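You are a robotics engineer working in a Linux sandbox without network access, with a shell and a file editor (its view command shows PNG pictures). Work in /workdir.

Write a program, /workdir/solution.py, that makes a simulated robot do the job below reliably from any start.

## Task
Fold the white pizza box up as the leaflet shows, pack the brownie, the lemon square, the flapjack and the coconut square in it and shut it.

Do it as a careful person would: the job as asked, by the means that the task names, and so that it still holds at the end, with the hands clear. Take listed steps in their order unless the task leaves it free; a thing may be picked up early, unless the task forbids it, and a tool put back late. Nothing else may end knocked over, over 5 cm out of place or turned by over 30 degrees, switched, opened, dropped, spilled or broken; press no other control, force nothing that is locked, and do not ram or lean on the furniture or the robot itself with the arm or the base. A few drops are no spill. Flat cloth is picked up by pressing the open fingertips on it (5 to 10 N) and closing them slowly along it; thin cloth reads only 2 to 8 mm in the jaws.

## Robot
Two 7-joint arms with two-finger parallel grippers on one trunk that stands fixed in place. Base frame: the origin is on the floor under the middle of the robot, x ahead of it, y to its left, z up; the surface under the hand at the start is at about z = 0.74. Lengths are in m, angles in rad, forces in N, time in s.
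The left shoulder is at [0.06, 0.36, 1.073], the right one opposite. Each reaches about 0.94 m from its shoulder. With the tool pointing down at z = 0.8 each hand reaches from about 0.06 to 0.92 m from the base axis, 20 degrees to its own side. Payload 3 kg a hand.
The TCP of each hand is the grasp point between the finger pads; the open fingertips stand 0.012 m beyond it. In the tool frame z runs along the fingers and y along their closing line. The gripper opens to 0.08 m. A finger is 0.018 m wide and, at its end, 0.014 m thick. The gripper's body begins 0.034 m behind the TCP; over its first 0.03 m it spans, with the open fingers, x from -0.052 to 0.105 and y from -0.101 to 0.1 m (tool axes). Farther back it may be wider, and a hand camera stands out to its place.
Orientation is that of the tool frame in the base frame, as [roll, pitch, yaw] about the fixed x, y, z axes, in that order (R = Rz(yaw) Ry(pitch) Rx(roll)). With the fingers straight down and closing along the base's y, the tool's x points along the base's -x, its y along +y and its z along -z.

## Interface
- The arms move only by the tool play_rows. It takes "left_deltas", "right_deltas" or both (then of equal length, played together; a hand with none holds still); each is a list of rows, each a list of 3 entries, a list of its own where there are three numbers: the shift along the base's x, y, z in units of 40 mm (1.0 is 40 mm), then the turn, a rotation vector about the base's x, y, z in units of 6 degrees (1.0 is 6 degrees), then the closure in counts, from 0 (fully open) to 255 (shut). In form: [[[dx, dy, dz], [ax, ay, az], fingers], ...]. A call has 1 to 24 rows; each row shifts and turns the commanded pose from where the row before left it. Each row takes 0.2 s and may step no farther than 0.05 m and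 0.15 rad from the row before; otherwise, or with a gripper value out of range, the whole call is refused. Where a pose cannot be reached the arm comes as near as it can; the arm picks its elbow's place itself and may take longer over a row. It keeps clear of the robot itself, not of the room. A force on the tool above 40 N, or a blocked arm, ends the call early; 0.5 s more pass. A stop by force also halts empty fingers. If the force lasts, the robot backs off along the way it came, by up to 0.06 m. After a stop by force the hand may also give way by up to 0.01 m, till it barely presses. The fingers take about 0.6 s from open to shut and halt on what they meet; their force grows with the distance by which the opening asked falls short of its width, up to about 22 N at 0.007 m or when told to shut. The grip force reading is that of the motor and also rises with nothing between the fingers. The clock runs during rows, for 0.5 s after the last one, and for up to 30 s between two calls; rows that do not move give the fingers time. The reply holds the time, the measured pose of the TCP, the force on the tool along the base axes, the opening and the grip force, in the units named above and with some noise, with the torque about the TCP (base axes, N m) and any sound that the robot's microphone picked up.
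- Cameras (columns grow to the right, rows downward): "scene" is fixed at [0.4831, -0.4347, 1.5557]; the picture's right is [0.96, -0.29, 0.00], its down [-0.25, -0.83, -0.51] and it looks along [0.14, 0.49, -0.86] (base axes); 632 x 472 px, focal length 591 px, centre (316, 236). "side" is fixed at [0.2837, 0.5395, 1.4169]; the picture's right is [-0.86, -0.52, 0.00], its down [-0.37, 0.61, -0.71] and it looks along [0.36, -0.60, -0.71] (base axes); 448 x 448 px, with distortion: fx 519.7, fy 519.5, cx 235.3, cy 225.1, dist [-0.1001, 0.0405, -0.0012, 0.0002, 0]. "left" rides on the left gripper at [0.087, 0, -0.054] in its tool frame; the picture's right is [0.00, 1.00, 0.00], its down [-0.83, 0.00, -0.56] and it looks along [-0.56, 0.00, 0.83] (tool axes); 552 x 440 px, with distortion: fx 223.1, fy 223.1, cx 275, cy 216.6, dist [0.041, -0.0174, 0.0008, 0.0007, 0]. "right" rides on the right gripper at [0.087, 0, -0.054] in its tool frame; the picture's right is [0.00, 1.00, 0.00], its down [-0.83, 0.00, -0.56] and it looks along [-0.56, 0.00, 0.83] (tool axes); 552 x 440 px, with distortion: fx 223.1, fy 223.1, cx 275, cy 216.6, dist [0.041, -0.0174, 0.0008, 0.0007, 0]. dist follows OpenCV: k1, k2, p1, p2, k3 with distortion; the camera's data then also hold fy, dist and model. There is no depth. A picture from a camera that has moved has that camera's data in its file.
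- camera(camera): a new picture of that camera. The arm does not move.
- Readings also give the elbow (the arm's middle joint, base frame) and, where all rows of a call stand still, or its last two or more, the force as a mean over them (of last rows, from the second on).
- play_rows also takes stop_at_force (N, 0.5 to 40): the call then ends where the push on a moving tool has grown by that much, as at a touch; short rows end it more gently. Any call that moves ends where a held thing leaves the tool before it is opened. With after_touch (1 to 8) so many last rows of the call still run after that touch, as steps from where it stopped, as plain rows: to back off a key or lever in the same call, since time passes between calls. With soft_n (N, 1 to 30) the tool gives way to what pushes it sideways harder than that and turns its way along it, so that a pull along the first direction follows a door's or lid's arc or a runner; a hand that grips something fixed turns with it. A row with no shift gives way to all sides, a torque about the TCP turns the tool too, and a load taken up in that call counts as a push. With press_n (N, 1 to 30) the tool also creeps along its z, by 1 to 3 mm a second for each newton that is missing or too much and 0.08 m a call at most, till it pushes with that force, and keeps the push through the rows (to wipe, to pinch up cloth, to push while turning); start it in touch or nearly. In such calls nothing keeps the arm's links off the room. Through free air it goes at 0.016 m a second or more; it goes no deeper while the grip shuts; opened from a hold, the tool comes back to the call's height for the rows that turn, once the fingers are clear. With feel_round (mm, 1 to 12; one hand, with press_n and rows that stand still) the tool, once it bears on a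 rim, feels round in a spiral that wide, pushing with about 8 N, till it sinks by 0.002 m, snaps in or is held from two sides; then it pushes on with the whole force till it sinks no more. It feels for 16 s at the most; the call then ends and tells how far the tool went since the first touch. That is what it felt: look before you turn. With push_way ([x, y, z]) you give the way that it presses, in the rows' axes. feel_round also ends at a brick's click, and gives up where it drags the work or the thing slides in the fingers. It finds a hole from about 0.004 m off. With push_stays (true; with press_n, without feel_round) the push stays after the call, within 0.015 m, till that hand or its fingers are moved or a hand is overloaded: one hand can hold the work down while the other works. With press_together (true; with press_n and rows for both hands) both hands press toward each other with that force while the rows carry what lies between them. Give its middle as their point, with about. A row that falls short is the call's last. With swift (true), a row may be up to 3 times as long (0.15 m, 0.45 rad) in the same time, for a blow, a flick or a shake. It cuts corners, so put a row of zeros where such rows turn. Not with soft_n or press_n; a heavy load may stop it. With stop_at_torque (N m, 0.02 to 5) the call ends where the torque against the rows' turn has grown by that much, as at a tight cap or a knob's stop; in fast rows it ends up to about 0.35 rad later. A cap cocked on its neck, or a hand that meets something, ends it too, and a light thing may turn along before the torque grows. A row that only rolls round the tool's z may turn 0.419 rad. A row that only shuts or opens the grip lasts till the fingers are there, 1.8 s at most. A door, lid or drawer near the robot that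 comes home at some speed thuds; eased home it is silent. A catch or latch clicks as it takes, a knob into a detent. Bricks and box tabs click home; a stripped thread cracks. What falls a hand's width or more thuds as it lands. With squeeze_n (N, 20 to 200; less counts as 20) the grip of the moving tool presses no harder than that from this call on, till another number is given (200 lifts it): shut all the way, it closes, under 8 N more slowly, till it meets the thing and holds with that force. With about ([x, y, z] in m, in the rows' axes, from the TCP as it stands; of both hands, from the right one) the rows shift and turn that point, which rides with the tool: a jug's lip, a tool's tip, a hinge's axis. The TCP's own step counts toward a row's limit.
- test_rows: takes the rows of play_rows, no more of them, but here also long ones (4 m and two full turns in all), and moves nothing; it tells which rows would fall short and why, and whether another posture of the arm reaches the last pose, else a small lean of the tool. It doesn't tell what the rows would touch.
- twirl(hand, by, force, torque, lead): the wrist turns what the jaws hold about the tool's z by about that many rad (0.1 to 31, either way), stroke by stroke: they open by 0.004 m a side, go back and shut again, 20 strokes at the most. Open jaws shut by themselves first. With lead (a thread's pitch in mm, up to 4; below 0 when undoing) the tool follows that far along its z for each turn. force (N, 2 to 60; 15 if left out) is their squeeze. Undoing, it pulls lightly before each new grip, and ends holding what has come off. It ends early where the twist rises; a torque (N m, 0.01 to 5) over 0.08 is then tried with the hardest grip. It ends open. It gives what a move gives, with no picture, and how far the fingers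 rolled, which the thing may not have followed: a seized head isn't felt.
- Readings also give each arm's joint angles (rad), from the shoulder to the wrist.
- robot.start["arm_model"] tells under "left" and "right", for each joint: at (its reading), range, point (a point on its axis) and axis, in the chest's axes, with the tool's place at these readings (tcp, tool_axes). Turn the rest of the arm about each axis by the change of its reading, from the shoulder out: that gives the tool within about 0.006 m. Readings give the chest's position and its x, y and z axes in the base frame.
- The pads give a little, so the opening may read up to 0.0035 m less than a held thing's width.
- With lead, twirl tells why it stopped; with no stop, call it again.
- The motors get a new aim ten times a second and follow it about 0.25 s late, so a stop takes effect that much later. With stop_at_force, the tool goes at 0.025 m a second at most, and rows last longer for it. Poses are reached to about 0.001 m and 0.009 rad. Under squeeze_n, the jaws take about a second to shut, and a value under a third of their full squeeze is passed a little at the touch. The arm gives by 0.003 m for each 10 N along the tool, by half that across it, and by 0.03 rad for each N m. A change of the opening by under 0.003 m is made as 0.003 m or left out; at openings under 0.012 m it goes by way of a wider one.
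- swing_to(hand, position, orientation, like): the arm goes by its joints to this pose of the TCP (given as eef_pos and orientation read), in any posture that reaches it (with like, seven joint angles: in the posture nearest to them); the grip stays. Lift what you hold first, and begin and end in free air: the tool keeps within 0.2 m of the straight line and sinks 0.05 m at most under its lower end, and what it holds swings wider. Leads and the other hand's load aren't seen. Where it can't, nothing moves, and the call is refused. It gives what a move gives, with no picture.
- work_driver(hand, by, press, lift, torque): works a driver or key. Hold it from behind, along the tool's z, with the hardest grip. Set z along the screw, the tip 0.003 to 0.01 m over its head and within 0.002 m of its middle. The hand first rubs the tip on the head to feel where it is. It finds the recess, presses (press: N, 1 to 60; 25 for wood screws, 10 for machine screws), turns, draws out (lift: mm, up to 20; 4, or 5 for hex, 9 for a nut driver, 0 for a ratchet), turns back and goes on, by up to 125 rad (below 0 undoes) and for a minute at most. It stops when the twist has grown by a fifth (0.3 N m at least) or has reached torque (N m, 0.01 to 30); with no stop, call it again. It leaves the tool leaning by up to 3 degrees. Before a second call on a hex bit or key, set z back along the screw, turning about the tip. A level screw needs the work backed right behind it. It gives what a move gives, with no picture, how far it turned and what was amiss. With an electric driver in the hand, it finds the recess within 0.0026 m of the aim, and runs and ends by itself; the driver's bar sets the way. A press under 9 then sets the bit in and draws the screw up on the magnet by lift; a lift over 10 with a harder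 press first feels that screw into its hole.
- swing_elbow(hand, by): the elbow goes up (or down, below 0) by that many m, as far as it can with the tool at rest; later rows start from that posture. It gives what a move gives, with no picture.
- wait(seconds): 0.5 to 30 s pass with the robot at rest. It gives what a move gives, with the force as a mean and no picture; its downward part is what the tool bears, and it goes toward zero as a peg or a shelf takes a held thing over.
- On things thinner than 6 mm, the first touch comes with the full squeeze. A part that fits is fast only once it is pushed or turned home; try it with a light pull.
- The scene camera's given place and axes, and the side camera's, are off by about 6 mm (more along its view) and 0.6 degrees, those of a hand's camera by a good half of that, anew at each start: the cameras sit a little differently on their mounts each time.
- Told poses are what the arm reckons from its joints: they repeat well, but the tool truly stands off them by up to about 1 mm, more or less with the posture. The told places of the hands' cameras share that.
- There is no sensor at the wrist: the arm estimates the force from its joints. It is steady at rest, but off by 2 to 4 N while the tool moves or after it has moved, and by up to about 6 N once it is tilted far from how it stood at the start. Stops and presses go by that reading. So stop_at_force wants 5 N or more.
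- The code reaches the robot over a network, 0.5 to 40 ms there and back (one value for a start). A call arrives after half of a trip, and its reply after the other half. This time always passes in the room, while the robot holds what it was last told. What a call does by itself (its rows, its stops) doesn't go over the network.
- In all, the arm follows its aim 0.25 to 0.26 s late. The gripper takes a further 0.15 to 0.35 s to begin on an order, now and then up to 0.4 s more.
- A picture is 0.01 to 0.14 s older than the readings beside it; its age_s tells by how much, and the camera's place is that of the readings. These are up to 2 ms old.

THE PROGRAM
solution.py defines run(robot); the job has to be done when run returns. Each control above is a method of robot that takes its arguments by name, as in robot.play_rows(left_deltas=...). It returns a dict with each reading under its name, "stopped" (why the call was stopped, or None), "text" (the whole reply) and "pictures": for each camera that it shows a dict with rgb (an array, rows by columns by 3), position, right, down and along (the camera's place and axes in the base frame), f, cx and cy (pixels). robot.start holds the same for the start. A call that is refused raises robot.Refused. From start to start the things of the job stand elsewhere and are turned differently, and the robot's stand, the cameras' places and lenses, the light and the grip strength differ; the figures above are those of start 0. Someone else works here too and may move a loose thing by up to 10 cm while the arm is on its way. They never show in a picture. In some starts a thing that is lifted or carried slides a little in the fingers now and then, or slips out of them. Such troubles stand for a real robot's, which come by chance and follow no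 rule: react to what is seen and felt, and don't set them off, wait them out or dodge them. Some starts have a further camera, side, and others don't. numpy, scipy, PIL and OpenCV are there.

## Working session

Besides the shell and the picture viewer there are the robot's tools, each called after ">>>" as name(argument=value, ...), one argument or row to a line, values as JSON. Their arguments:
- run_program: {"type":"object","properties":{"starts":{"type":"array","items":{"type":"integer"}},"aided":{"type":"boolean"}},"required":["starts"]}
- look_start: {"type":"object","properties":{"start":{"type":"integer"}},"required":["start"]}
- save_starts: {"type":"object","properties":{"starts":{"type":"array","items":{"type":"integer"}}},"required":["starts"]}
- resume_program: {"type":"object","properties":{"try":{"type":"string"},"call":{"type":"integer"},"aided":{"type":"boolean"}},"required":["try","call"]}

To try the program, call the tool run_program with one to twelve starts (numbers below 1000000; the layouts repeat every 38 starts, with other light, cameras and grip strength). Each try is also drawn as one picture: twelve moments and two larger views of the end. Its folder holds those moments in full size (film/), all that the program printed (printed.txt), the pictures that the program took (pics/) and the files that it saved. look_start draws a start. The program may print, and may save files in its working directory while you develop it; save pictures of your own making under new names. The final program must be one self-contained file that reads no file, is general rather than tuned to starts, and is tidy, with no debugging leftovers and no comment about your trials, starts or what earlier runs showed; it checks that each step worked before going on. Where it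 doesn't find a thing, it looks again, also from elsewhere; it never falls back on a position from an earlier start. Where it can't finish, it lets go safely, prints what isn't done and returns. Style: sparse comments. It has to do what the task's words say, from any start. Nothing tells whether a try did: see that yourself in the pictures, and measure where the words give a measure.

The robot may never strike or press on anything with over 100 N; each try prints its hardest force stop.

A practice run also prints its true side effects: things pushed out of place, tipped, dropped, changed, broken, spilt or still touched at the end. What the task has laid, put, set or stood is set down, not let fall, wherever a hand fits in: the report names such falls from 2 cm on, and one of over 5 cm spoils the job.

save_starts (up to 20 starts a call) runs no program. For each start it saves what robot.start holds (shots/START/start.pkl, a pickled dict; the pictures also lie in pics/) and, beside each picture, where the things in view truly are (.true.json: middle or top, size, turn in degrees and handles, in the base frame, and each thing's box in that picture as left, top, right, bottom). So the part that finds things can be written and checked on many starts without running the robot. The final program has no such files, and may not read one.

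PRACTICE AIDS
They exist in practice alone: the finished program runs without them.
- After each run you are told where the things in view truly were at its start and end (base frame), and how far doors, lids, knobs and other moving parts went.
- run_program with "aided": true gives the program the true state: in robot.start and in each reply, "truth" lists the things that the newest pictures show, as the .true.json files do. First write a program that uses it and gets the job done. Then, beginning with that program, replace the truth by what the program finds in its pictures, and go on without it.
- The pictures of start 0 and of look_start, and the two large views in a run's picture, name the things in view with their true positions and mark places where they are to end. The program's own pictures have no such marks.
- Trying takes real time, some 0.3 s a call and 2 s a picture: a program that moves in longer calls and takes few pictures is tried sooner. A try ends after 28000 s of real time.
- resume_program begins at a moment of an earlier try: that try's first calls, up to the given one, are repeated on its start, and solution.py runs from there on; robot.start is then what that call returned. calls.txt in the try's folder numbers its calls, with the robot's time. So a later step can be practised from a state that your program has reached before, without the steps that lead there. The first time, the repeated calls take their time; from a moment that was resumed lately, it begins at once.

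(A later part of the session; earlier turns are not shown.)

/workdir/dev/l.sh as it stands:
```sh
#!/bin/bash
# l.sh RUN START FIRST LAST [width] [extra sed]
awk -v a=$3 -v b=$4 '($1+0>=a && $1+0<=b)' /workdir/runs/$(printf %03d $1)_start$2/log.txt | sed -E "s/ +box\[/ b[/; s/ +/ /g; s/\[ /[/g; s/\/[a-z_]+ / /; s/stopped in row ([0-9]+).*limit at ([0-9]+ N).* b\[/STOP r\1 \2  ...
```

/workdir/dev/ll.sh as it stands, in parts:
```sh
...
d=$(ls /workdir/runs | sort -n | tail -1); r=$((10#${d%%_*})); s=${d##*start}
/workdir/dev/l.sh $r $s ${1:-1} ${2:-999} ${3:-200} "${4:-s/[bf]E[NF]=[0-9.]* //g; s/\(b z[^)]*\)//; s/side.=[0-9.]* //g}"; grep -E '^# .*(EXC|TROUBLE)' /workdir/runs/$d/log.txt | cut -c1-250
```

```bash
cd /workdir; F='s/[bf]E[NF]=[0-9.]* //g; s/(left|right) hand out of reach.*arm can://'; dev/l.sh 71 28 88 93 200 "$F"; echo; dev/l.sh 71 41 70 75 200 "$F"; echo; dev/l.sh 71 47 12 16 200 "$F"; dev/l.sh 71 47 74 78 200 "$F"; echo; dev/l.sh 71 21 143 146 200 "$F"; for s in 28 41 47; do grep -E '^# .*(LOOK|BLANK|room)' runs/071_start$s/log.txt | sed -E 's/ +/ /g; s/box\[.*//' | cut -c1-170 | head -9; done
```

```text
88 152s roll_front F[-0.1 85.6 51.5] e[-0.1 -0.3 1.7] F[-3. 0.9 2.3] o49.9 (b z46.0 F[7 -2 28]) b[0 -1 1] 2 t0 top=22 inner=69 front=82 sideN=92 sideF=92 
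89 154s roll_front F[1. 69.6 44.3] e[1. 0.6 1.3] F[-2. 2.3 3.7] o35.7 (b z46.0 F[6 -2 28]) b[0 -1 1] 2 t0 top=18 inner=89 front=88 sideF=92 sideN=92 
90 156s roll_front F[0.4 69. 28.4] e[0.4 0. 1.4] F[0.4 0.1 2.9] o35.4 (b z46.1 F[6 -1 28]) b[0 -1 1] 2 t0 inner=114 front=86 top=19 sideF=92 sideN=92 
91 158s roll_front F[-0. 72.6 12.3] e[0. 0. 0.] F[1.4 -2.5 0.6] o27.2 (b z46.1 F[6 -1 28]) stopped in row 5 (right hand): the held thing left the tool; the commanded pose is now the measured one b[0 0
92 159s make_tray B[1. -82.4 48.4] e[0. 0.1 0. ] F[2.2 -0.9 5.1] o79.3 (f z12.3 F[-1 -2 1]) b[-1 0 1] 1 t0 front=90 inner=134 top=18 sideF=89 sideN=89 
93 160s withdraw B[1.4 -82.9 65.2] e[0. 0. 0.] F[-0.6 0.3 -2.1] o79.7 (f z12.3 F[0 -1 1]) b[0 0 1] 1 t0 front=90 inner=134 top=18 sideF=89 sideN=89 

70 119s push_side F[145.7 84.3 50.7] e[0. -0. 0.] F[0.3 -0.3 -0.9] o0.0 (b z3.1 F[2 2 28]) b[0 -1 2] -172 t0 
71 123s push_side F[45.3 80.1 46.7] e[1.6 -2.9 4.9] F[1.9 -1.2 7. ] o0.0 (b z3.1 F[1 2 27]) b[-1 -1 1] -172 t0 sideF=92 
72 124s press F[45.3 80.1 46.6] e[2.5 -3.6 4.8] F[0.1 1.4 14.6] o0.0 (b z3.1 F[2 2 27]) b[-1 -1 1] -172 t0 sideF=92 
74 128s push_side F[-128. 81.1 87.7] e[0. 0. 0.] F[-0.7 -0.3 -0.9] o0.0 (b z3.1 F[1 2 28]) b[-1 -1 2] -172 t0 
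75 131s withdraw B[-3.9 -150.5 86.2] e[-0. -0. 0.] F[0.7 -0.4 -1.8] o79.4 (f z87.6 F[-1 -1 0]) b[-3 -1 2] -172 t0 

12 17s press F[50. 60.6 3.3] e[3.8 -0.6 0.7] F[-1.6 0.2 23.9] o79.9 (b z9.4 F[1 0 0]) b[-1 -1 1] 157 t0 
13 18s lift_edge B[-113.4 -112.7 2.5] e[0.6 -3.6 1.5] F[-1. -9.5 6.6] o52.2 (f z3.2 F[-2 -1 27]) b[-1 -1 1] 157 t0 
14 23s lift_edge B[-116.7 -8.5 28.4] e[-0.8 -0.8 0.2] F[0.2 -0.9 -0.8] o50.2 (f z3.2 F[-4 1 28]) b[-2 1 1] 157 t0 
16 26s fold_ear B[-126.1 -26.7 73.2] e[0. 0. 0.] F[-0.6 2.8 -0.9] o50.0 (f z3.2 F[-3 2 27]) b[-2 1 1] 157 t0 
74 130s push_side F[144.1 83.1 50.4] e[0. -0. 0.] F[0.1 0.2 1.4] o0.0 (b z3.3 F[4 1 27]) b[-2 1 2] -172 t0 
75 133s push_side F[43. 81.5 48.7] e[-0.7 -1.5 6.9] F[-5.9 2.4 14.1] o0.0 (b z3.2 F[2 1 28]) b[-3 1 1] -172 t0 sideF=89 
76 134s press F[42.9 81.6 48.6] e[-0.8 -1.4 6.8] F[-6. 2.5 14. ] o0.0 (b z3.2 F[2 1 28]) b[-3 1 1] -172 t0 sideF=89 
78 138s push_side F[-67.6 83.2 91.1] e[0. 0. 0.] F[0.2 2. 2.8] o0.0 (b z3.2 F[1 1 29]) b[-3 1 2] -172 t0 

143 244s take_card F[-82.8 -34.7 28.4] e[-0.6 0.3 0.4] F[0.5 -0.6 1.7] o2.9 (b z5.3 F[1 -2 26]) b[0 0 2] -180 t0 sideN=89 wingN=17 inner=100 top=80 
144 247s bend_rim F[-82.8 -71.8 143. ] e[0. 0. 0.] F[0.5 4.5 1.2] o2.9 (b z5.2 F[1 -3 26]) b[0 -30 126] -179 t15 flap=30 sideN=89 lid=-6 back=-10 wingN=17 inner=100 top=80 
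145 248s bend_rim B[-4.4 -311. 33.9] e[-0.1 0.2 2.9] F[-1. -2. -1.] o50.1 (f z142.6 F[-2 1 0]) b[-1 -33 123] -180 t15 flap=12 sideN=89 lid=-3 wingN=17 back=-4 inner=100 top=80 
146 250s bend_rim F[-82.2 -37.6 27.6] e[-0. -2.6 -0.4] F[-0.2 -0.4 1.5] o39.8 (b z33.8 F[0 -1 -1]) b[1 -1 2] -180 t0 sideN=89 flap=12 wingN=17 inner=100 wingF=1 top=80 
# 9 BLANK 8s share 0.90 err [ 0.5 -0.1 -0.5] {} [ 21 -29 136] [ 22 31 136]
# 20 LOOK ['near back ear'] 30s share 0.84 err [ 0.6 0.9 -0.2] {'near back ear': '88/92'} [ 21 -29 136] [ 23 35 135]
# 25 room [599.6 -16.1 -6.2] [ 572. -150. 0.] [-12. 20.] 4 
# 31 LOOK [] 48s share 0.93 err [0.4 0. 0.4] {} [ 17 -33 138] [ 23 30 134]
# 31 room [ 572.4 -149. 0.4] [ 572. -150. 0.] [36. 20.] 4 
# 43 LOOK ['far back ear'] 69s share 0.91 err [0.5 0.1 0. ] {} [ 17 -34 138] [ 23 31 134]
# 54 LOOK ['near front ear'] 90s share 0.92 err [ 0.8 0.1 -0.1] {} [ 16 -29 137] [ 24 32 134]
# 66 LOOK ['far front ear'] 110s share 0.90 err [0.7 0.5 0.1] {} [ 14 -22 136] [ 24 32 134]
# 107 LOOK ['near side', 'far side', 'front', 'near side', 'far side'] 179s share 0.82 err [ 0.6 1.3 -0. ] {'front': '34/52', 'top': '76/6', 'inner': '99/77', 'near front
# 10 BLANK 10s share 0.95 err [ 0.6 -0.2 0.3] {} [ 26 19 126] [ 19 -36 137]
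# 21 LOOK ['near back ear'] 32s share 0.94 err [0.2 0.5 0.1] {} [ 26 19 127] [ 19 -26 136]
# 26 room [ 628.2 -179.5 -7.9] [652. -94. 8.] [-100. -20.] 4 
# 33 LOOK [] 50s share 0.83 err [0.5 1.1 0.1] {} [ 24 22 130] [ 23 -22 132]
# 33 room [651.5 -93.9 8.1] [652. -94. 8.] [-20. -20.] 4 
# 44 LOOK ['far back ear'] 71s share 0.87 err [0.2 0.9 0.4] {} [ 25 23 130] [ 22 -17 128]
# 55 LOOK ['near front ear'] 91s share 0.86 err [-0.3 0.8 0.4] {'near front ear': '84/89'} [ 25 23 131] [ 22 -16 128]
# 65 LOOK ['far front ear'] 111s share 0.88 err [-0. 0.9 0.2] {'near front ear': '84/89'} [ 25 24 131] [ 22 -15 126]
# 81 LOOK ['near side', 'far side', 'front', 'near side', 'far side'] 138s share 0.73 err [ 0.6 -0.3 0.3] {'inner': '5/-0', 'near side': '74/0'} [ 25 23 131] [ 23 -20 130
# 9 BLANK 10s share 0.93 err [1.2 0.1 0.4] {} [ 26 21 129] [ 13 -35 139]
# 24 LOOK ['near back ear'] 36s share 0.92 err [1.8 0.4 0.1] {} [ 26 22 129] [ 13 -41 139]
# 30 room [ 595.8 -152.6 -22.9] [ 596. -142. 8.] [-68.4 14.7] 4 
# 37 LOOK [] 60s share 0.88 err [ 1.2 -0.4 -0.1] {} [ 23 22 131] [ 20 -25 135]
# 37 room [ 596.2 -142.4 7.9] [ 596. -142. 8.] [14. 14.7] 4 
# 47 LOOK ['far back ear'] 81s share 0.95 err [1.7 0.7 0.1] {'far back ear': '92/0'} [ 24 23 132] [ 20 -19 132]
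# 58 LOOK ['near front ear'] 101s share 0.94 err [ 2.2 -0.5 0.2] {'near front ear': '84/89', 'far back ear': '92/0'} [ 23 22 132] [ 20 -16 130]
# 70 LOOK ['far front ear'] 122s share 0.96 err [ 2. -0.4 -0.1] {'near front ear': '84/89', 'far back ear': '92/0'} [ 24 23 132] [ 20 -16 129]
# 84 LOOK ['near side', 'far side', 'front', 'near side', 'far side'] 147s share 0.85 err [ 1.4 -2.1 0.2] {'front': '90/0', 'near side': '93/0'} [ 22 20 131] [ 20 -25 135
```

View /workdir/runs/071_start21/film.png

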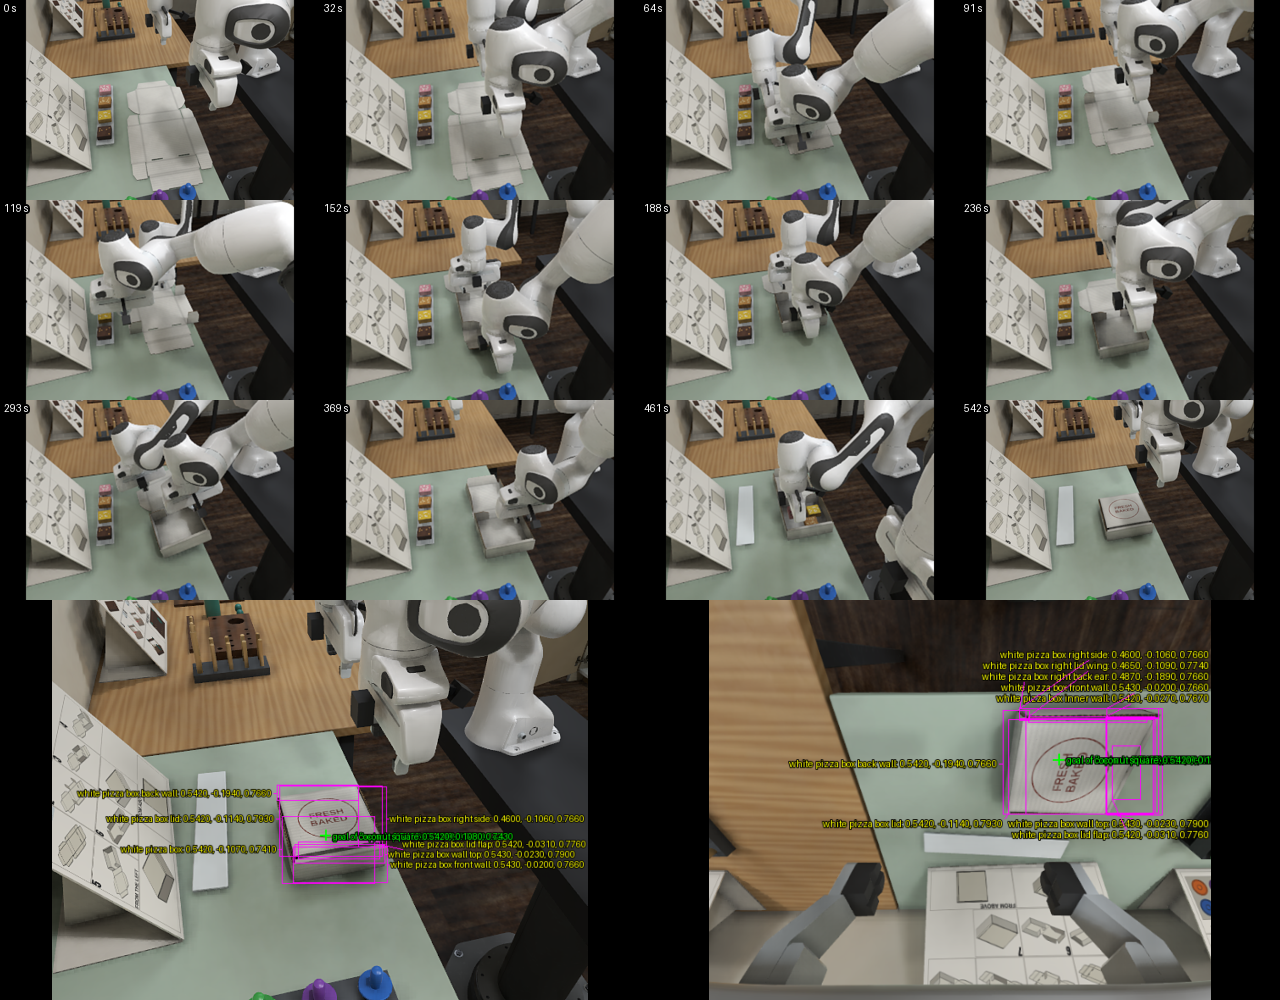

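```bash
cd /workdir; wc -l src/*.py; cat src/core.py
```

```text
   72 src/aid.py
  238 src/core.py
   60 src/debug.py
  211 src/fold.py
  297 src/job.py
   63 src/lid.py
  115 src/pack.py
   98 src/plan.py
  125 src/room.py
  314 src/see.py
   80 src/shut.py
 1673 total
import contextlib
import re

import cv2
import numpy as np
from scipy import ndimage, optimize
from scipy.spatial.transform import Rotation

# The work frame has its origin on the table under the middle of the box's floor,
# X away from the robot, Y toward the box's front wall and Z up.
EX, EY, EZ = np.eye(3)
CARD = 0.003
TIP = 0.012
FINGER = 0.014
GIVE, DRIFT = 0.00055, 0.00016
SHOULDERS = {'left': np.array([0.06, 0.36, 1.073]), 'right': np.array([0.06, -0.36, 1.073])}
FRONT, BACK = 'front hand', 'back hand'
SHUT, OPEN = 255, 0


class Trouble(Exception):
    """A step that could not be done."""


def vec(*values):
    return np.array(values, float)


def cos(degrees):
    return np.cos(np.radians(degrees))


def sin(degrees):
    return np.sin(np.radians(degrees))


def turn(axis, degrees):
    return Rotation.from_rotvec(np.asarray(axis) * np.radians(degrees)).as_matrix()


def counts(opening):
    return int(np.clip(round(255 * (1 - opening / 0.08)), 0, 255))


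def posture(camera, toward=EX, lean=0.0):
    """Fingers down, hand camera on the side `camera`, wrist leaning `toward`."""
    upright = np.column_stack([camera, np.cross(-EZ, camera), -EZ])
    return turn(np.cross(EZ, toward), lean) @ upright


def arm_of(hand, mirrored):
    return 'left' if (hand == FRONT) != mirrored else 'right'


class Hands:
    """Moves the midpoint between the fingertips, in the work frame."""

    batch = 24

    def __init__(self, robot):
        self.robot = robot
        self.reply = robot.start
        self.aims = {arm: self.measured(arm) for arm in ('left', 'right')}
        self.grips = {arm: counts(self.reply[arm + '_opening']) for arm in self.aims}
        self.clicks = 0
        self.set_frame(np.zeros(3), 0.0, False)

    def set_frame(self, origin, yaw, mirrored):
        self.origin, self.yaw, self.mirrored = np.array(origin, float), yaw, mirrored
        self.flip = np.diag([1.0, -1.0 if mirrored else 1.0, 1.0])
        self.axes = turn(EZ, yaw) @ self.flip
        self.arm = {hand: arm_of(hand, mirrored) for hand in (FRONT, BACK)}

    def measured(self, arm):
        return (np.array(self.reply[arm + '_eef_pos']),
                Rotation.from_euler('xyz', self.reply[arm + '_orientation']).as_matrix())

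    def to_work(self, tcp, axes):
        return self.axes.T @ (tcp + TIP * axes[:, 2] - self.origin), self.axes.T @ axes @ self.flip

    def to_base(self, tip, axes):
        axes = self.axes @ axes @ self.flip
        return self.origin + self.axes @ tip - TIP * axes[:, 2], axes

    def aim(self, hand):
        return self.to_work(*self.aims[self.arm[hand]])

    def at(self, hand):
        return self.to_work(*self.measured(self.arm[hand]))

    def force(self, hand):
        return self.axes.T @ np.array(self.reply[self.arm[hand] + '_force'])

    def read(self, hand, what):
        return self.reply[self.arm[hand] + '_' + what]

    def track(self, hand, points, step):
        """Base-frame (tcp, axes, grip) for each row through points of (tip[, axes[, grip]])."""
        tip, axes = self.aim(hand)
        grip, rows = self.grips[self.arm[hand]], []
        for point in points:
            new_tip, new_axes, new_grip = (*point, None, None)[:3]
            new_axes = axes if new_axes is None else new_axes
            grip = grip if new_grip is None else new_grip
            spin = Rotation.from_matrix(new_axes @ axes.T).as_rotvec()
            angle = np.linalg.norm(spin)
            count = max(1, int(np.ceil(max(np.linalg.norm(new_tip - tip) / step, angle / 0.145) - 1e-6)))
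            for part in np.arange(1, count + 1) / count:
                between = Rotation.from_rotvec(spin * part).as_matrix() @ axes
                rows.append((*self.to_base(tip + (new_tip - tip) * part, between), grip))
            tip, axes = new_tip, new_axes
        return rows

    def deltas(self, arm, rows):
        tcp, axes = self.aims[arm]
        out = []
        for new_tcp, new_axes, grip in rows:
            spin = Rotation.from_matrix(new_axes @ axes.T).as_rotvec(degrees=True)
            out.append([((new_tcp - tcp) / 0.04).tolist(), (spin / 6).tolist(), int(grip)])
            tcp, axes = new_tcp, new_axes
        return out

    def play(self, paths, step=0.045, free=False, carrying=False, **options):
        """Plays a path for each hand; tells whether a touch ended it."""
        tracks = {self.arm[hand]: self.track(hand, points, step) for hand, points in paths.items()}
        length = max(map(len, tracks.values()))
        for rows in tracks.values():
            rows += rows[-1:] * (length - len(rows))
        first = 0
        while first < length:
            parts = {arm: rows[first:first + self.batch] for arm, rows in tracks.items()}
            self.reply = self.robot.play_rows(
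                **{arm + '_deltas': self.deltas(arm, rows) for arm, rows in parts.items()}, **options)
            stopped = self.reply['stopped']
            self.clicks += (self.reply.get('heard') or '').count('click')
            for arm, rows in parts.items():
                self.update_aim(arm, rows, stopped, free)
            self.log(paths)
            short = re.search(r'.*out of reach.*', self.reply['text'])
            if short:
                self.aims.update({arm: self.measured(arm) for arm in parts})
                raise Trouble(short.group())
            if not stopped:
                first += self.batch
            elif 'as was asked' in stopped:
                return True
            elif 'left the tool' in stopped and not carrying:
                first += int(re.search(r'row (\d+)', stopped).group(1))
            else:
                raise Trouble(stopped)
        return False

    def update_aim(self, arm, rows, stopped, free):
        tcp, axes = self.measured(arm)
        row = re.search(r'row (\d+)', stopped or '')
        goal, goal_axes, self.grips[arm] = rows[min(int(row.group(1)), len(rows)) - 1 if row else -1]
        if stopped and 'as was asked' in stopped:
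            way = goal - self.aims[arm][0]
            self.aims[arm] = goal + way * ((tcp - goal) @ way) / max(way @ way, 1e-12), goal_axes
        elif stopped or np.linalg.norm(tcp - goal) > 0.02:
            self.aims[arm] = tcp, axes
        elif free:
            # In free air the reading corrects what stops have left of error in the aim.
            share = 1.0 if np.linalg.norm(tcp - goal) > 0.0012 else 0.5
            slip = Rotation.from_matrix(axes @ goal_axes.T).as_rotvec()
            self.aims[arm] = goal + share * (tcp - goal), Rotation.from_rotvec(slip / 2).as_matrix() @ goal_axes
        else:
            self.aims[arm] = goal, goal_axes

    def log(self, paths):
        pass

    def follow(self, hand, points, **options):
        return self.play({hand: points}, **options)

    def shift(self, hand, by, grip=None, **options):
        return self.follow(hand, [(self.aim(hand)[0] + by, None, grip)], **options)

    def touch(self, hand, by, force=5.0, step=0.002):
        return self.shift(hand, by, step=max(step, np.linalg.norm(by) / 23), stop_at_force=force)

    def drift(self, hand):
        """A pressing arm slides away from its shoulder; this shift, for each newton, takes that back."""
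        outward = (self.aims[self.arm[hand]][0] - SHOULDERS[self.arm[hand]]) * vec(1, 1, 0)
        return -DRIFT * self.axes.T @ outward / np.linalg.norm(outward)

    def press(self, hand, force):
        """Presses down, and goes on pressing till the hand is moved."""
        arm, height = self.arm[hand], self.at(hand)[0][2]
        back = max(force - self.force(hand)[2], 0) * self.drift(hand)
        self.follow(hand, [(self.aim(hand)[0] + part * back,) for part in (0.4, 0.8, 1.0)],
                    press_n=force, push_way=[0, 0, -1], push_stays=True)
        self.aims[arm][0][2] = self.measured(arm)[0][2] - GIVE * force
        if self.force(hand)[2] < force / 2 or self.at(hand)[0][2] < height - 0.009:
            raise Trouble(f'the {hand} finds nothing firm to press on')

    def route(self, hand, tip, axes, grip=None, height=0.085):
        """Up, across at `height`, and down to the pose."""
        here = self.aim(hand)[0]
        points = [(vec(*here[:2], height),)] if here[2] < height - 0.003 else []
        points.append((vec(*tip[:2], max(height, tip[2])), axes, grip))
        return points + ([(tip,)] if tip[2] < height else [])

    def travel(self, goals, height=0.085):
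        """Takes each hand through free air to its goal of (tip, axes[, grip])."""
        self.play({hand: self.route(hand, *goal, height=height) for hand, goal in goals.items()}, free=True)
        for limit in (0.0012, 0.004):
            off = {hand: [goal] for hand, goal in goals.items()
                   if np.linalg.norm(self.at(hand)[0] - goal[0]) > limit}
            if off and limit > 0.002:
                raise Trouble(f'the {next(iter(off))} does not reach its place')
            if off:
                self.play(off, free=True)

    def withdraw(self, height=0.1):
        """Lets go of the card and takes the hands straight up."""
        for hand in (BACK, FRONT) * 2:
            (tip, axes), opening = self.at(hand), self.read(hand, 'opening')
            if tip[2] < height - 0.02:
                self.aims[self.arm[hand]] = self.measured(self.arm[hand])
                grip = counts(opening + 0.02) if 0.001 < opening < 0.012 else None
                with contextlib.suppress(Trouble):
                    self.follow(hand, [(tip, axes, grip), (vec(*tip[:2], height),)], step=0.012, free=True)

    def reaches(self, hand, poses):
        arm = self.arm[hand]
        rows = [(*self.to_base(*pose), self.grips[arm]) for pose in poses]
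        return 'fall short' not in self.robot.test_rows(**{arm + '_deltas': self.deltas(arm, rows)})['text']

    def raise_elbows(self):
        """The elbows sink as the arms work; up, they leave the wrists the most room."""
        for arm in self.aims:
            with contextlib.suppress(self.robot.Refused):
                self.reply = self.robot.swing_elbow(hand=arm, by=0.2)
                self.aims[arm] = self.measured(arm)

    def wait(self, seconds):
        self.reply = self.robot.wait(seconds=seconds)
```

```bash
cd /workdir; cat src/job.py src/debug.py src/aid.py; cat dev/mk.sh
```

```text
TRIES = 4
EARS = {'near back ear': (-1, -1), 'far back ear': (1, -1), 'near front ear': (-1, 1), 'far front ear': (1, 1)}
LATCHED = {'near side': 88.7, 'far side': 88.7, 'front': 89.5, 'top': 79.5, 'inner': 99.5, 'near front ear': 89.7, 'far front ear': 89.7}
ROLLS = [{'front': front, 'top': 0.45 * fold, 'inner': 0.55 * fold} for front in range(0, 100, 10) for fold in range(0, 190, 15)]
LIDS = [{'back': back, 'lid': lid} for back in range(0, 95, 6) for lid in range(0, 95, 6) if back >= lid - 6]
LOOKOUTS = {FRONT: (vec(-0.02, 0.09, 0.17), posture(-EX), OPEN), BACK: (vec(-0.02, -0.19, 0.17), posture(-EX), OPEN)}
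OVERLOOKS = {FRONT: (vec(-0.06, 0.11, 0.27), posture(-EX), OPEN), BACK: (vec(-0.06, -0.17, 0.27), posture(-EX), OPEN)}
ENDWAYS = {FRONT: (vec(0, 0.10, 0.17), posture(EY), OPEN), BACK: (vec(0, -0.21, 0.17), posture(-EY), OPEN)}


def any_angle(name):
    return [{name: angle} for angle in range(0, 130, 3)]


class Job:
    def __init__(self, robot):
        self.robot, self.hands, self.box, self.room = robot, Hands(robot), Box(), Room()
        self.unpacked = list(CAKE_COLOURS)

    def view(self, hand):
        arm = self.hands.arm[hand]
        view = View(self.robot.camera(camera=arm)['pictures'][arm], arm, self.box.mounts[arm], self.hands.read(hand, 'opening'))
        if arm in self.box.whites:
            view.set_white(self.box.whites[arm])
        return view

    def views_from(self, poses):
        with contextlib.suppress(Trouble):
            self.hands.travel(poses, height=min(0.27, *(pose[0][2] for pose in poses.values())))
        return [self.view(hand) for hand in poses]

    def aloft(self, hand):
        """A pose high over the table and out of the other hand's way."""
        tcp = SHOULDERS[self.hands.arm[hand]] * vec(0, 0.8, 0) + vec(0.60, 0, TABLE + 0.36)
        return (*self.hands.to_work(tcp, posture(-EX, EX, 4)), OPEN)

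    def survey(self):
        return self.views_from({hand: self.aloft(hand) for hand in (FRONT, BACK)})

    def adopt(self):
        self.hands.set_frame(self.box.to_base(np.zeros(3)), self.box.place[2], self.box.mirrored)

    def find_blank(self):
        """Finds the flat box, and with it the cameras' true places on the hands."""
        for _ in range(TRIES):
            self.adopt()
            views = self.survey()
            self.box.search(views, range(-90, 90, 3), (False, True))
            self.box.learn_white(views)
            self.box.refine(views, 8)
            self.adopt()
            views += self.views_from(ENDWAYS) + self.views_from(LOOKOUTS)
            self.box.learn_white(views)
            share = [self.box.refine(views, reach, True) for reach in (14, 6, 3)][-1]
            self.adopt()
            if share > 0.75:
                return share
            self.box = Box()
        raise Trouble('the flat box was not found')

    def look(self, *choices, poses=LOOKOUTS):
        """Measures where the box lies; each of `choices` lists the ways in which some of its panels may stand."""
        for _ in range(TRIES):
            views = self.views_from(poses)
            self.box.refine(views, 12)
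            for options in choices:
                self.box.scan(views, options)
            share = [self.box.refine(views, reach) for reach in (6, 3)][-1]
            if share > 0.6:
                self.adopt()
                return share
            note(self.hands, 'LOST', share)
            views = self.survey()
            self.box.search(views, self.hands.yaw + np.arange(-45, 46, 3), [self.box.mirrored])
            self.box.refine(views, 8)
            self.adopt()
        raise Trouble('the box is out of sight')

    def attempt(self, action, *arguments):
        """Does a step; if it goes wrong, the hands let go and the pictures have to tell what came of it."""
        try:
            action(self.hands, *arguments)
        except Trouble as trouble:
            note(self.hands, 'TROUBLE', action.__name__, trouble)
            self.hands.withdraw()
            self.hands.raise_elbows()

    def tries(self, what, done):
        """Counts the tries at a step till it is done."""
        for number in range(TRIES):
            if done():
                return
            yield number
        if not done():
            raise Trouble(what)

    def make_room(self, stage, following, handle):
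        """Slides the box to where the stage can be done, unless it lies there."""
        views = self.survey()
        self.hands.raise_elbows()
        self.room.find_cakes(views, self.unpacked)
        self.room.chart(views, self.box)
        goal, margin = best_place(self.room, self.box, stage, following)

        def placed():
            present = stage.margins(self.room, self.box, self.box.place[None, :2], self.box.place[2])[0]
            note(self.hands, 'room', self.box.place * vec(1e3, 1e3, 1), goal * vec(1e3, 1e3, 1), vec(present, margin) * 1000, len(self.room.cakes))
            return present > min(margin - 0.005, 0.012) and abs(self.box.place[2] - goal[2]) < 5

        for _ in range(TRIES):
            if placed():
                break
            self.attempt(slide, self.box, way_to(self.room, self.box, goal, handle), handle)
            self.adopt()
            self.look()

    def fold_ear(self, name, compact=False):
        angles = self.box.angles
        for _ in self.tries(f'the {name} does not stay up', lambda: angles[name] > 78):
            self.attempt(fold_ear, *EARS[name], compact, angles[name])
            angles[name] = 92
            self.look(any_angle(name))

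    def make_tray(self):
        angles = self.box.angles

        def rolled():
            return min(angles['near side'], angles['far side'], angles['front']) > 78 and angles['top'] + angles['inner'] > 150

        for number in self.tries('the front wall does not stay rolled in', lambda: rolled() and self.hands.clicks >= 2):
            if rolled():
                self.attempt(latch_again)
            else:
                self.attempt(make_tray, angles['front'] + angles['top'] + angles['inner'] > 14)
            angles.update(LATCHED)
            if self.hands.clicks >= 2:
                self.box.fixed = set(LATCHED)
                self.look()
            else:
                self.look(any_angle('near side'), any_angle('far side'), ROLLS, any_angle('near side'), any_angle('far side'))

    def bend_rim(self, name):
        angles = self.box.angles
        for _ in self.tries(f'the {name} does not bend', lambda: angles[name] > 10):
            self.attempt(bend_rim, name)
            angles[name] = 17
            self.look(any_angle(name))

    def fold_rim(self, name):
        angles, (top, least) = self.box.angles, (108, 50) if name == 'flap' else (165, 84)
        for _ in self.tries(f'the {name} does not stay up', lambda: angles[name] > least):
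            self.attempt(fold_rim, name, top)
            angles[name] = least + 9
            self.look(any_angle(name))

    def cake(self, name):
        """A cake's foot and yaw in the work frame."""
        foot, yaw = self.room.cakes[name]
        way = self.hands.axes.T @ turn(EZ, yaw) @ EX
        return self.box.to_work(foot), np.degrees(np.arctan2(way[1], way[0]))

    def find_cake(self, name):
        """Looks for a cake from high up, then from lower down over one spot after another."""
        spots = [(0.66, 0.12), (0.66, -0.12), (0.5, 0.12), (0.5, -0.12), (0.64, 0.3), (0.64, -0.3)]
        self.room.find_cakes(self.survey(), [name])
        for x, y in spots:
            if name in self.room.cakes:
                return
            hand = self.take_turn(vec(x, y, TABLE))
            self.room.find_cakes(self.views_from({hand: (*self.hands.to_work(vec(x, y, TABLE + 0.2), posture(-EX)), OPEN)}), [name])
        if name not in self.room.cakes:
            raise Trouble(f'the {name} was not found')

    def take_turn(self, point):
        """The hand that is nearer to a point; the other one gets out of its way."""
        hand, other = sorted((FRONT, BACK), key=lambda hand: np.linalg.norm(point - SHOULDERS[self.hands.arm[hand]]))
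        if np.linalg.norm(self.hands.at(other)[0] - parked(self.hands, other)[0]) > 0.01:
            self.hands.travel({other: parked(self.hands, other)}, height=0.17)
        return hand

    def sight(self, hand, name, earlier=None):
        """Measures a cake anew, with an earlier outline of it if that agrees; returns its outline."""
        foot, _ = self.room.cakes.pop(name)
        found = sightings(self.view(hand), name, foot[2] - TABLE)
        if not found:
            raise Trouble(f'the {name} is not where it was')
        misfit, *self.room.cakes[name], outline = found[0]
        if earlier:
            both, foot, yaw = fit_cake([outline, earlier], 0.006)
            if both < misfit + 0.0008:
                self.room.cakes[name] = fit_cake([outline], np.clip(foot[2] - TABLE - 0.0015, 0, 0.010))[1:]
            note(self.hands, 'pair', both * 1000, (foot[2] - TABLE) * 1000)
        self.check_cake(name, misfit)
        return outline

    def check_cake(self, name, misfit):
        pass

    def hover(self, name):
        """Brings a hand over a cake, and follows the cake till it is seen to lie right under the fingers."""
        hands, others = self.hands, [self.cake(other) for other in self.room.cakes if other != name]
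        for _ in range(TRIES):
            hand = self.take_turn(self.room.cakes[name][0])
            first = plan_grip(hands, hand, *self.cake(name), others)
            hands.follow(hand, [(*pose, AROUND) for pose in first.approach()], free=True)
            outline = self.sight(hand, name)
            second = plan_grip(hands, hand, *self.cake(name), others)
            if second.near(first, 0.03):
                hands.follow(hand, [second.pose(0.07), second.pose(0.03)], free=True)
                self.sight(hand, name, outline)
                grip = plan_grip(hands, hand, *self.cake(name), others)
                if grip.near(second, 0.012):
                    hands.follow(hand, [grip.pose(0.03)], free=True)
                    return grip
                hands.follow(hand, [second.pose(0.11)])
        raise Trouble(f'the {name} does not keep still')

    def held(self, grip, name, view):
        """How far the cake has slid across the fingers."""
        tip, axes = self.hands.at(grip.hand)
        slide = slide_in_hand(view, name, self.box.to_base(grip.cake(tip, axes)), self.hands.axes @ axes)
        note(self.hands, 'slide', None if slide is None else slide * 1000)
        self.check_cake(name, None)
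        if slide is None or abs(slide[0]) > 0.03 or slide[1] > 0.02:
            raise Trouble(f'the {name} is not in the hand')
        return slide[0] - np.clip(slide[0], -0.003, 0.003)

    def move_cake(self, name):
        hands, grip = self.hands, self.hover(name)
        note(hands, 'grip', name, grip.hand, round(grip.yaw), grip.lean)
        del self.room.cakes[name]
        try:
            take_cake(hands, grip)
            self.held(grip, name, self.view(grip.hand))
            carry_cake(hands, grip, name)
            view = self.view(grip.hand)
            slid, in_place = self.held(grip, name, view), self.box.still_there(view)
            if in_place:
                set_cake_down(hands, grip, name, slid)
            else:
                put_cake_back(hands, grip, name)
        finally:
            let_cake_go(hands, grip.hand)
        if not in_place:
            raise Trouble('the box has been moved')
        self.room.cakes[name] = self.box.to_base(vec(*PLACES[name][:2], CARD)), 0.0
        self.sight(grip.hand, name)

    def pack(self, name):
        def packed():
            if name not in self.room.cakes:
                self.find_cake(name)
            return np.linalg.norm(self.cake(name)[0][:2] - PLACES[name][:2]) < 0.008

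        for _ in self.tries(f'the {name} is not in its place in the box', packed):
            try:
                self.move_cake(name)
            except Trouble as trouble:
                note(self.hands, 'TROUBLE', trouble)
                self.room.cakes.pop(name, None)
                self.hands.withdraw()
                self.look()
        self.unpacked.remove(name)

    def shut(self):
        angles = self.box.angles
        self.look()
        for _ in self.tries('the lid does not stay raised', lambda: angles['back'] + angles['lid'] > 30):
            self.attempt(raise_lid)
            angles.update(back=42, lid=2)
            self.look(LIDS, any_angle('flap'), poses=OVERLOOKS)
        for _ in self.tries('the lid does not stay shut', lambda: angles['back'] + angles['lid'] > 175):
            self.attempt(shut_lid)
            angles.update(back=90, lid=90, flap=88)
            self.look(LIDS, poses=OVERLOOKS)
            break

    def fold(self):
        self.find_blank()
        self.fold_ear('near back ear', True)
        self.make_room(TRAY, NEAR_RIM, EAR_HANDLE)
        for name in EARS:
            self.fold_ear(name)
        self.make_tray()
        self.make_room(NEAR_RIM, FAR_RIM, WALL_HANDLE)
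        self.bend_rim('near wing')
        self.bend_rim('flap')
        self.make_room(FAR_RIM, PACKING, WALL_HANDLE)
        self.bend_rim('far wing')
        for name in ('flap', 'near wing', 'far wing'):
            self.fold_rim(name)
        self.make_room(PACKING, None, WALL_HANDLE)
        for name in PLACES:
            self.pack(name)
        self.shut()


import pickle
np.set_printoptions(precision=1, suppress=True, linewidth=200)
SHORT = {'lid flap':'flap','lid':'lid','right lid wing':'wingN','left lid wing':'wingF','right back ear':'bEN','left back ear':'bEF','right front ear':'fEN','left front ear':'fEF','inner wall':'inner','wall top':'top','front wall':'front','back wall':'back','right side':'sideN','left side':'sideF'}
LOOK = []
DEV = {}
LOG = open('log.txt', 'w', buffering=1)
def state(s, L=None):
    out = ''
    for t in (L or s.reply).get('truth', []):
        n = t['name'].replace('white pizza box','').strip()
        if n == '': out = 'box%s %d t%d '%(np.round(s.axes.T@(np.array(t['centre'])-s.origin)*1000).astype(int), t['yaw'], t['tilt']) + out
        elif n in SHORT and abs(t['now']) > 0.5: out += ('%s=%.'+str(DEV.get('digits',0))+'f ')%(SHORT[n], t['now'])
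    return out
def _log(s, paths):
    import inspect
    L = s.reply
    who = [f.function for f in inspect.stack()[2:8] if f.function not in ('follow','shift','travel','play','run','<module>','_run_code','_run_module_as_main','touch')][:2]
    extra = [l for l in L['text'].split('\n') if l.split(':')[0] not in L and 'joints allow a turn' not in l]
    snd = {k:v for k,v in L.items() if re.search('sound|heard|hear|short', k)}
    print(s.robot.n, '%.0fs'%L['t'], '/'.join(who), *['%s%s e%s F%s o%.1f'%(h[0].upper(), s.at(h)[0]*1000, (s.at(h)[0]-s.aim(h)[0])*1000, s.force(h), s.read(h,'opening')*1000) for h in paths], *['(%s z%.1f F%s)'%(h[0], s.at(h)[0][2]*1000, np.round(s.force(h)).astype(int)) for h in (FRONT,BACK) if h not in paths],
          ('TOUCH' if 'as was asked' in L['stopped'] else L['stopped'][:200]) if L['stopped'] else '', extra or '', snd or '', state(s), file=LOG)
Hands.log = _log
class Counted:
    def __init__(s, robot): s.r = robot; s.n = 0; s.start = robot.start; s.Refused = robot.Refused
    def __getattr__(s, k):
        def f(**kw):
            s.n += 1
            return getattr(s.r, k)(**kw)
        return f
def note(h, *a):
    if LOOK: snap(h, *LOOK)
    print('#', h.robot.n, *a, state(h), file=LOG)
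def snap(h, *cams):
    for c in cams: r = h.robot.camera(camera=h.arm.get(c, c))
    if 'truth' in r: h.reply = dict(h.reply, truth=r['truth'])
    return r['pictures'][h.arm.get(c, c)]
def true_frame(h):
    t = [t for t in h.reply['truth'] if t['name'] == 'white pizza box'][0]
    yaw = (t['yaw'] + 360) % 360 - 180
    mirrored = abs(yaw) > 90
    h.set_frame([*t['centre'][:2], 0.74], t['yaw'] if mirrored else yaw, mirrored)
def resume(robot):
    robot = Counted(robot)
    if 'left_opening' not in robot.start: robot.start = robot.wait(seconds=0.5)
    h = Hands(robot)
    if any(t["name"] == "white pizza box" for t in h.reply["truth"]): true_frame(h)
    for arm in h.aims:
        fz = h.reply[arm+'_force'][2]
        if fz > 7: h.aims[arm] = h.aims[arm][0]-GIVE*fz*EZ, h.aims[arm][1]
    return h
def guarded(f):
    def run(robot):
        import traceback
        h = resume(robot)
        try: f(h)
        except Exception: tb=traceback.format_exc(); print(re.findall(r'line (\d+), in (\w+)',tb)[1:], tb.split('\n')[-2], file=LOG); print(tb.split('\n')[-2])
        note(h, 'end')
    return run


import copy
NAMES={'lid flap':'flap','lid':'lid','right lid wing':'near wing','left lid wing':'far wing','right back ear':'near back ear','left back ear':'far back ear','right front ear':'near front ear','left front ear':'far front ear','inner wall':'inner','wall top':'top','front wall':'front','back wall':'back','right side':'near side','left side':'far side'}
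TRUTH = {}
def truth_state():
    b=TRUTH['white pizza box']; yaw=(b['yaw']+360)%360-180; m=abs(yaw)>90; A={}
    for n,t in TRUTH.items():
        k=NAMES.get(n.replace('white pizza box ',''))
        if k and m: k=k.replace('near','#').replace('far','near').replace('#','far')
        if k: A[k]=t['now']
    return vec(*b['centre'][:2],b['yaw'] if m else yaw),m,A
def keep(**kw):
    with open('shots.pkl','ab') as f: pickle.dump(kw,f)
class DevJob(Job):
    rescue = False
    def __init__(s, robot):
        robot = Counted(robot)
        if 'left_opening' not in robot.start: robot.start = robot.wait(seconds=0.5)
        Job.__init__(s, robot)
        for t in robot.start.get('truth', []): TRUTH[t['name']] = t
        h = s.hands
        for arm in h.aims:
            fz = h.reply[arm+'_force'][2]
            if fz > 7: h.aims[arm] = h.aims[arm][0]-GIVE*fz*EZ, h.aims[arm][1]
        camera = robot.camera
        def seen(**kw):
            r = camera(**kw)
            for t in r.get('truth', []): TRUTH[t['name']] = t
            p = r['pictures'][kw['camera']]
            import inspect
            keep(kind='shot', n=robot.n, cam=kw['camera'], pic={k:v for k,v in p.items() if k!='rgb'}, truth=dict(TRUTH), box=copy.deepcopy(vars(s.box)),
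                 opening=h.reply.get(kw['camera']+'_opening'), tool={a: h.measured(a) for a in ('left','right')}, who=[f.function for f in inspect.stack()[1:8]])
            if 'truth' in r: h.reply = dict(h.reply, truth=list(TRUTH.values()))
            return r
        robot.camera = seen
    def compare(s, tag, share):
        if TRUTH:
            tp, m, A = truth_state()
            e = (s.box.place - tp) * [1e3, 1e3, 1]
            bad = {k: '%.0f/%.0f' % (s.box.angles[k], v) for k, v in A.items() if abs(s.box.angles[k] - v) > 4}
            print('# %d %s %.0fs share %.2f err' % (s.robot.n, tag, s.hands.reply['t'], share), e, bad, *[np.round(np.array(s.hands.read(k,'elbow'))*100).astype(int) for k in (FRONT,BACK)], file=LOG)
            if s.rescue and (np.abs(e).max() > 3 or m != s.box.mirrored):
                print('# RESCUE', file=LOG); s.box.place, s.box.mirrored = tp, m; s.box.angles.update({k: v*(abs(v)>3) for k, v in A.items()}); s.adopt()
        else: print('# %d %s %.0fs share %.2f' % (s.robot.n, tag, s.hands.reply['t'], share), s.box.place*[1e3,1e3,1], {k: round(v) for k, v in s.box.angles.items() if v}, file=LOG)
        keep(kind='state', n=s.robot.n, box=vars(s.box), cakes=s.room.cakes, low=np.packbits(s.room.low), unpacked=s.unpacked)
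    def check_cake(s, name, misfit):
        t = TRUTH.get(name)
        if not t: return
        p = s.box.to_work(vec(*t['centre']))*1000
        if misfit is None: print('# %d CAKE %s at' % (s.robot.n, name[:5]), p, 'tilt', t['tilt'], 'hand', *[s.hands.at(h)[0]*1000 for h in (FRONT,BACK) if s.hands.at(h)[0][2]<.15], file=LOG)
        else:
            foot, yaw = s.room.cakes[name]
            print('# %d CAKE %s at' % (s.robot.n, name[:5]), p, 'tilt', t['tilt'], 'err', (foot+0.011*EZ-vec(*t['centre']))*1000, round((yaw-t['yaw']+45)%90-45), 'misfit %.1f' % (misfit*1000), file=LOG)
        keep(kind='state', n=s.robot.n, box=vars(s.box), cakes=s.room.cakes, low=np.packbits(s.room.low), unpacked=s.unpacked)
    def find_blank(s):
        r = Job.find_blank(s); s.compare('BLANK', r); return r
    def look(s, *a, **k):
        r = Job.look(s, *a, **k); s.compare('LOOK %s' % [list(o[0])[0] for o in a], r); return r
    def restore(s, text):
        import base64, zlib
        d = pickle.loads(zlib.decompress(base64.b64decode(text)))
        vars(s.box).update(d['box']); s.room.cakes = d['cakes']; s.unpacked = d['unpacked']
        s.room.low = np.unpackbits(d['low'])[:s.room.low.size].reshape(s.room.low.shape) > 0; s.adopt()
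def guarded(f):
    def run(robot):
        import traceback
        j = DevJob(robot)
        try: f(j)
        except Exception: tb=traceback.format_exc(); print('# EXC', re.findall(r'line (\d+), in (\w+)',tb)[1:], tb.split('\n')[-2], file=LOG); print(tb.split('\n')[-2][:150])
        note(j.hands, 'end')
    return run
#!/bin/bash
# usage: mk.sh [RUN START CALL] < run body      (STATE is the job's state at that call)
cd /workdir; cat src/core.py src/debug.py src/see.py src/room.py src/fold.py src/lid.py src/shut.py src/pack.py src/plan.py src/job.py src/aid.py > solution.py
if [ -n "$1" ]; then python3 - "$@" >> solution.py <<'PY'
import sys,pickle,base64,zlib
f=open('/workdir/runs/%03d_start%s/shots.pkl'%(int(sys.argv[1]),sys.argv[2]),'rb'); best=None
try:
    while 1:
        d=pickle.load(f)
        if d['kind']=='state' and d['n']<=int(sys.argv[3]): best=d
except EOFError: pass
print('\nSTATE = %r'%base64.b64encode(zlib.compress(pickle.dumps(best))))
PY
fi
printf '\n\n' >> solution.py; cat >> solution.py; python3 -c "import ast;ast.parse(open('solution.py').read())"
```

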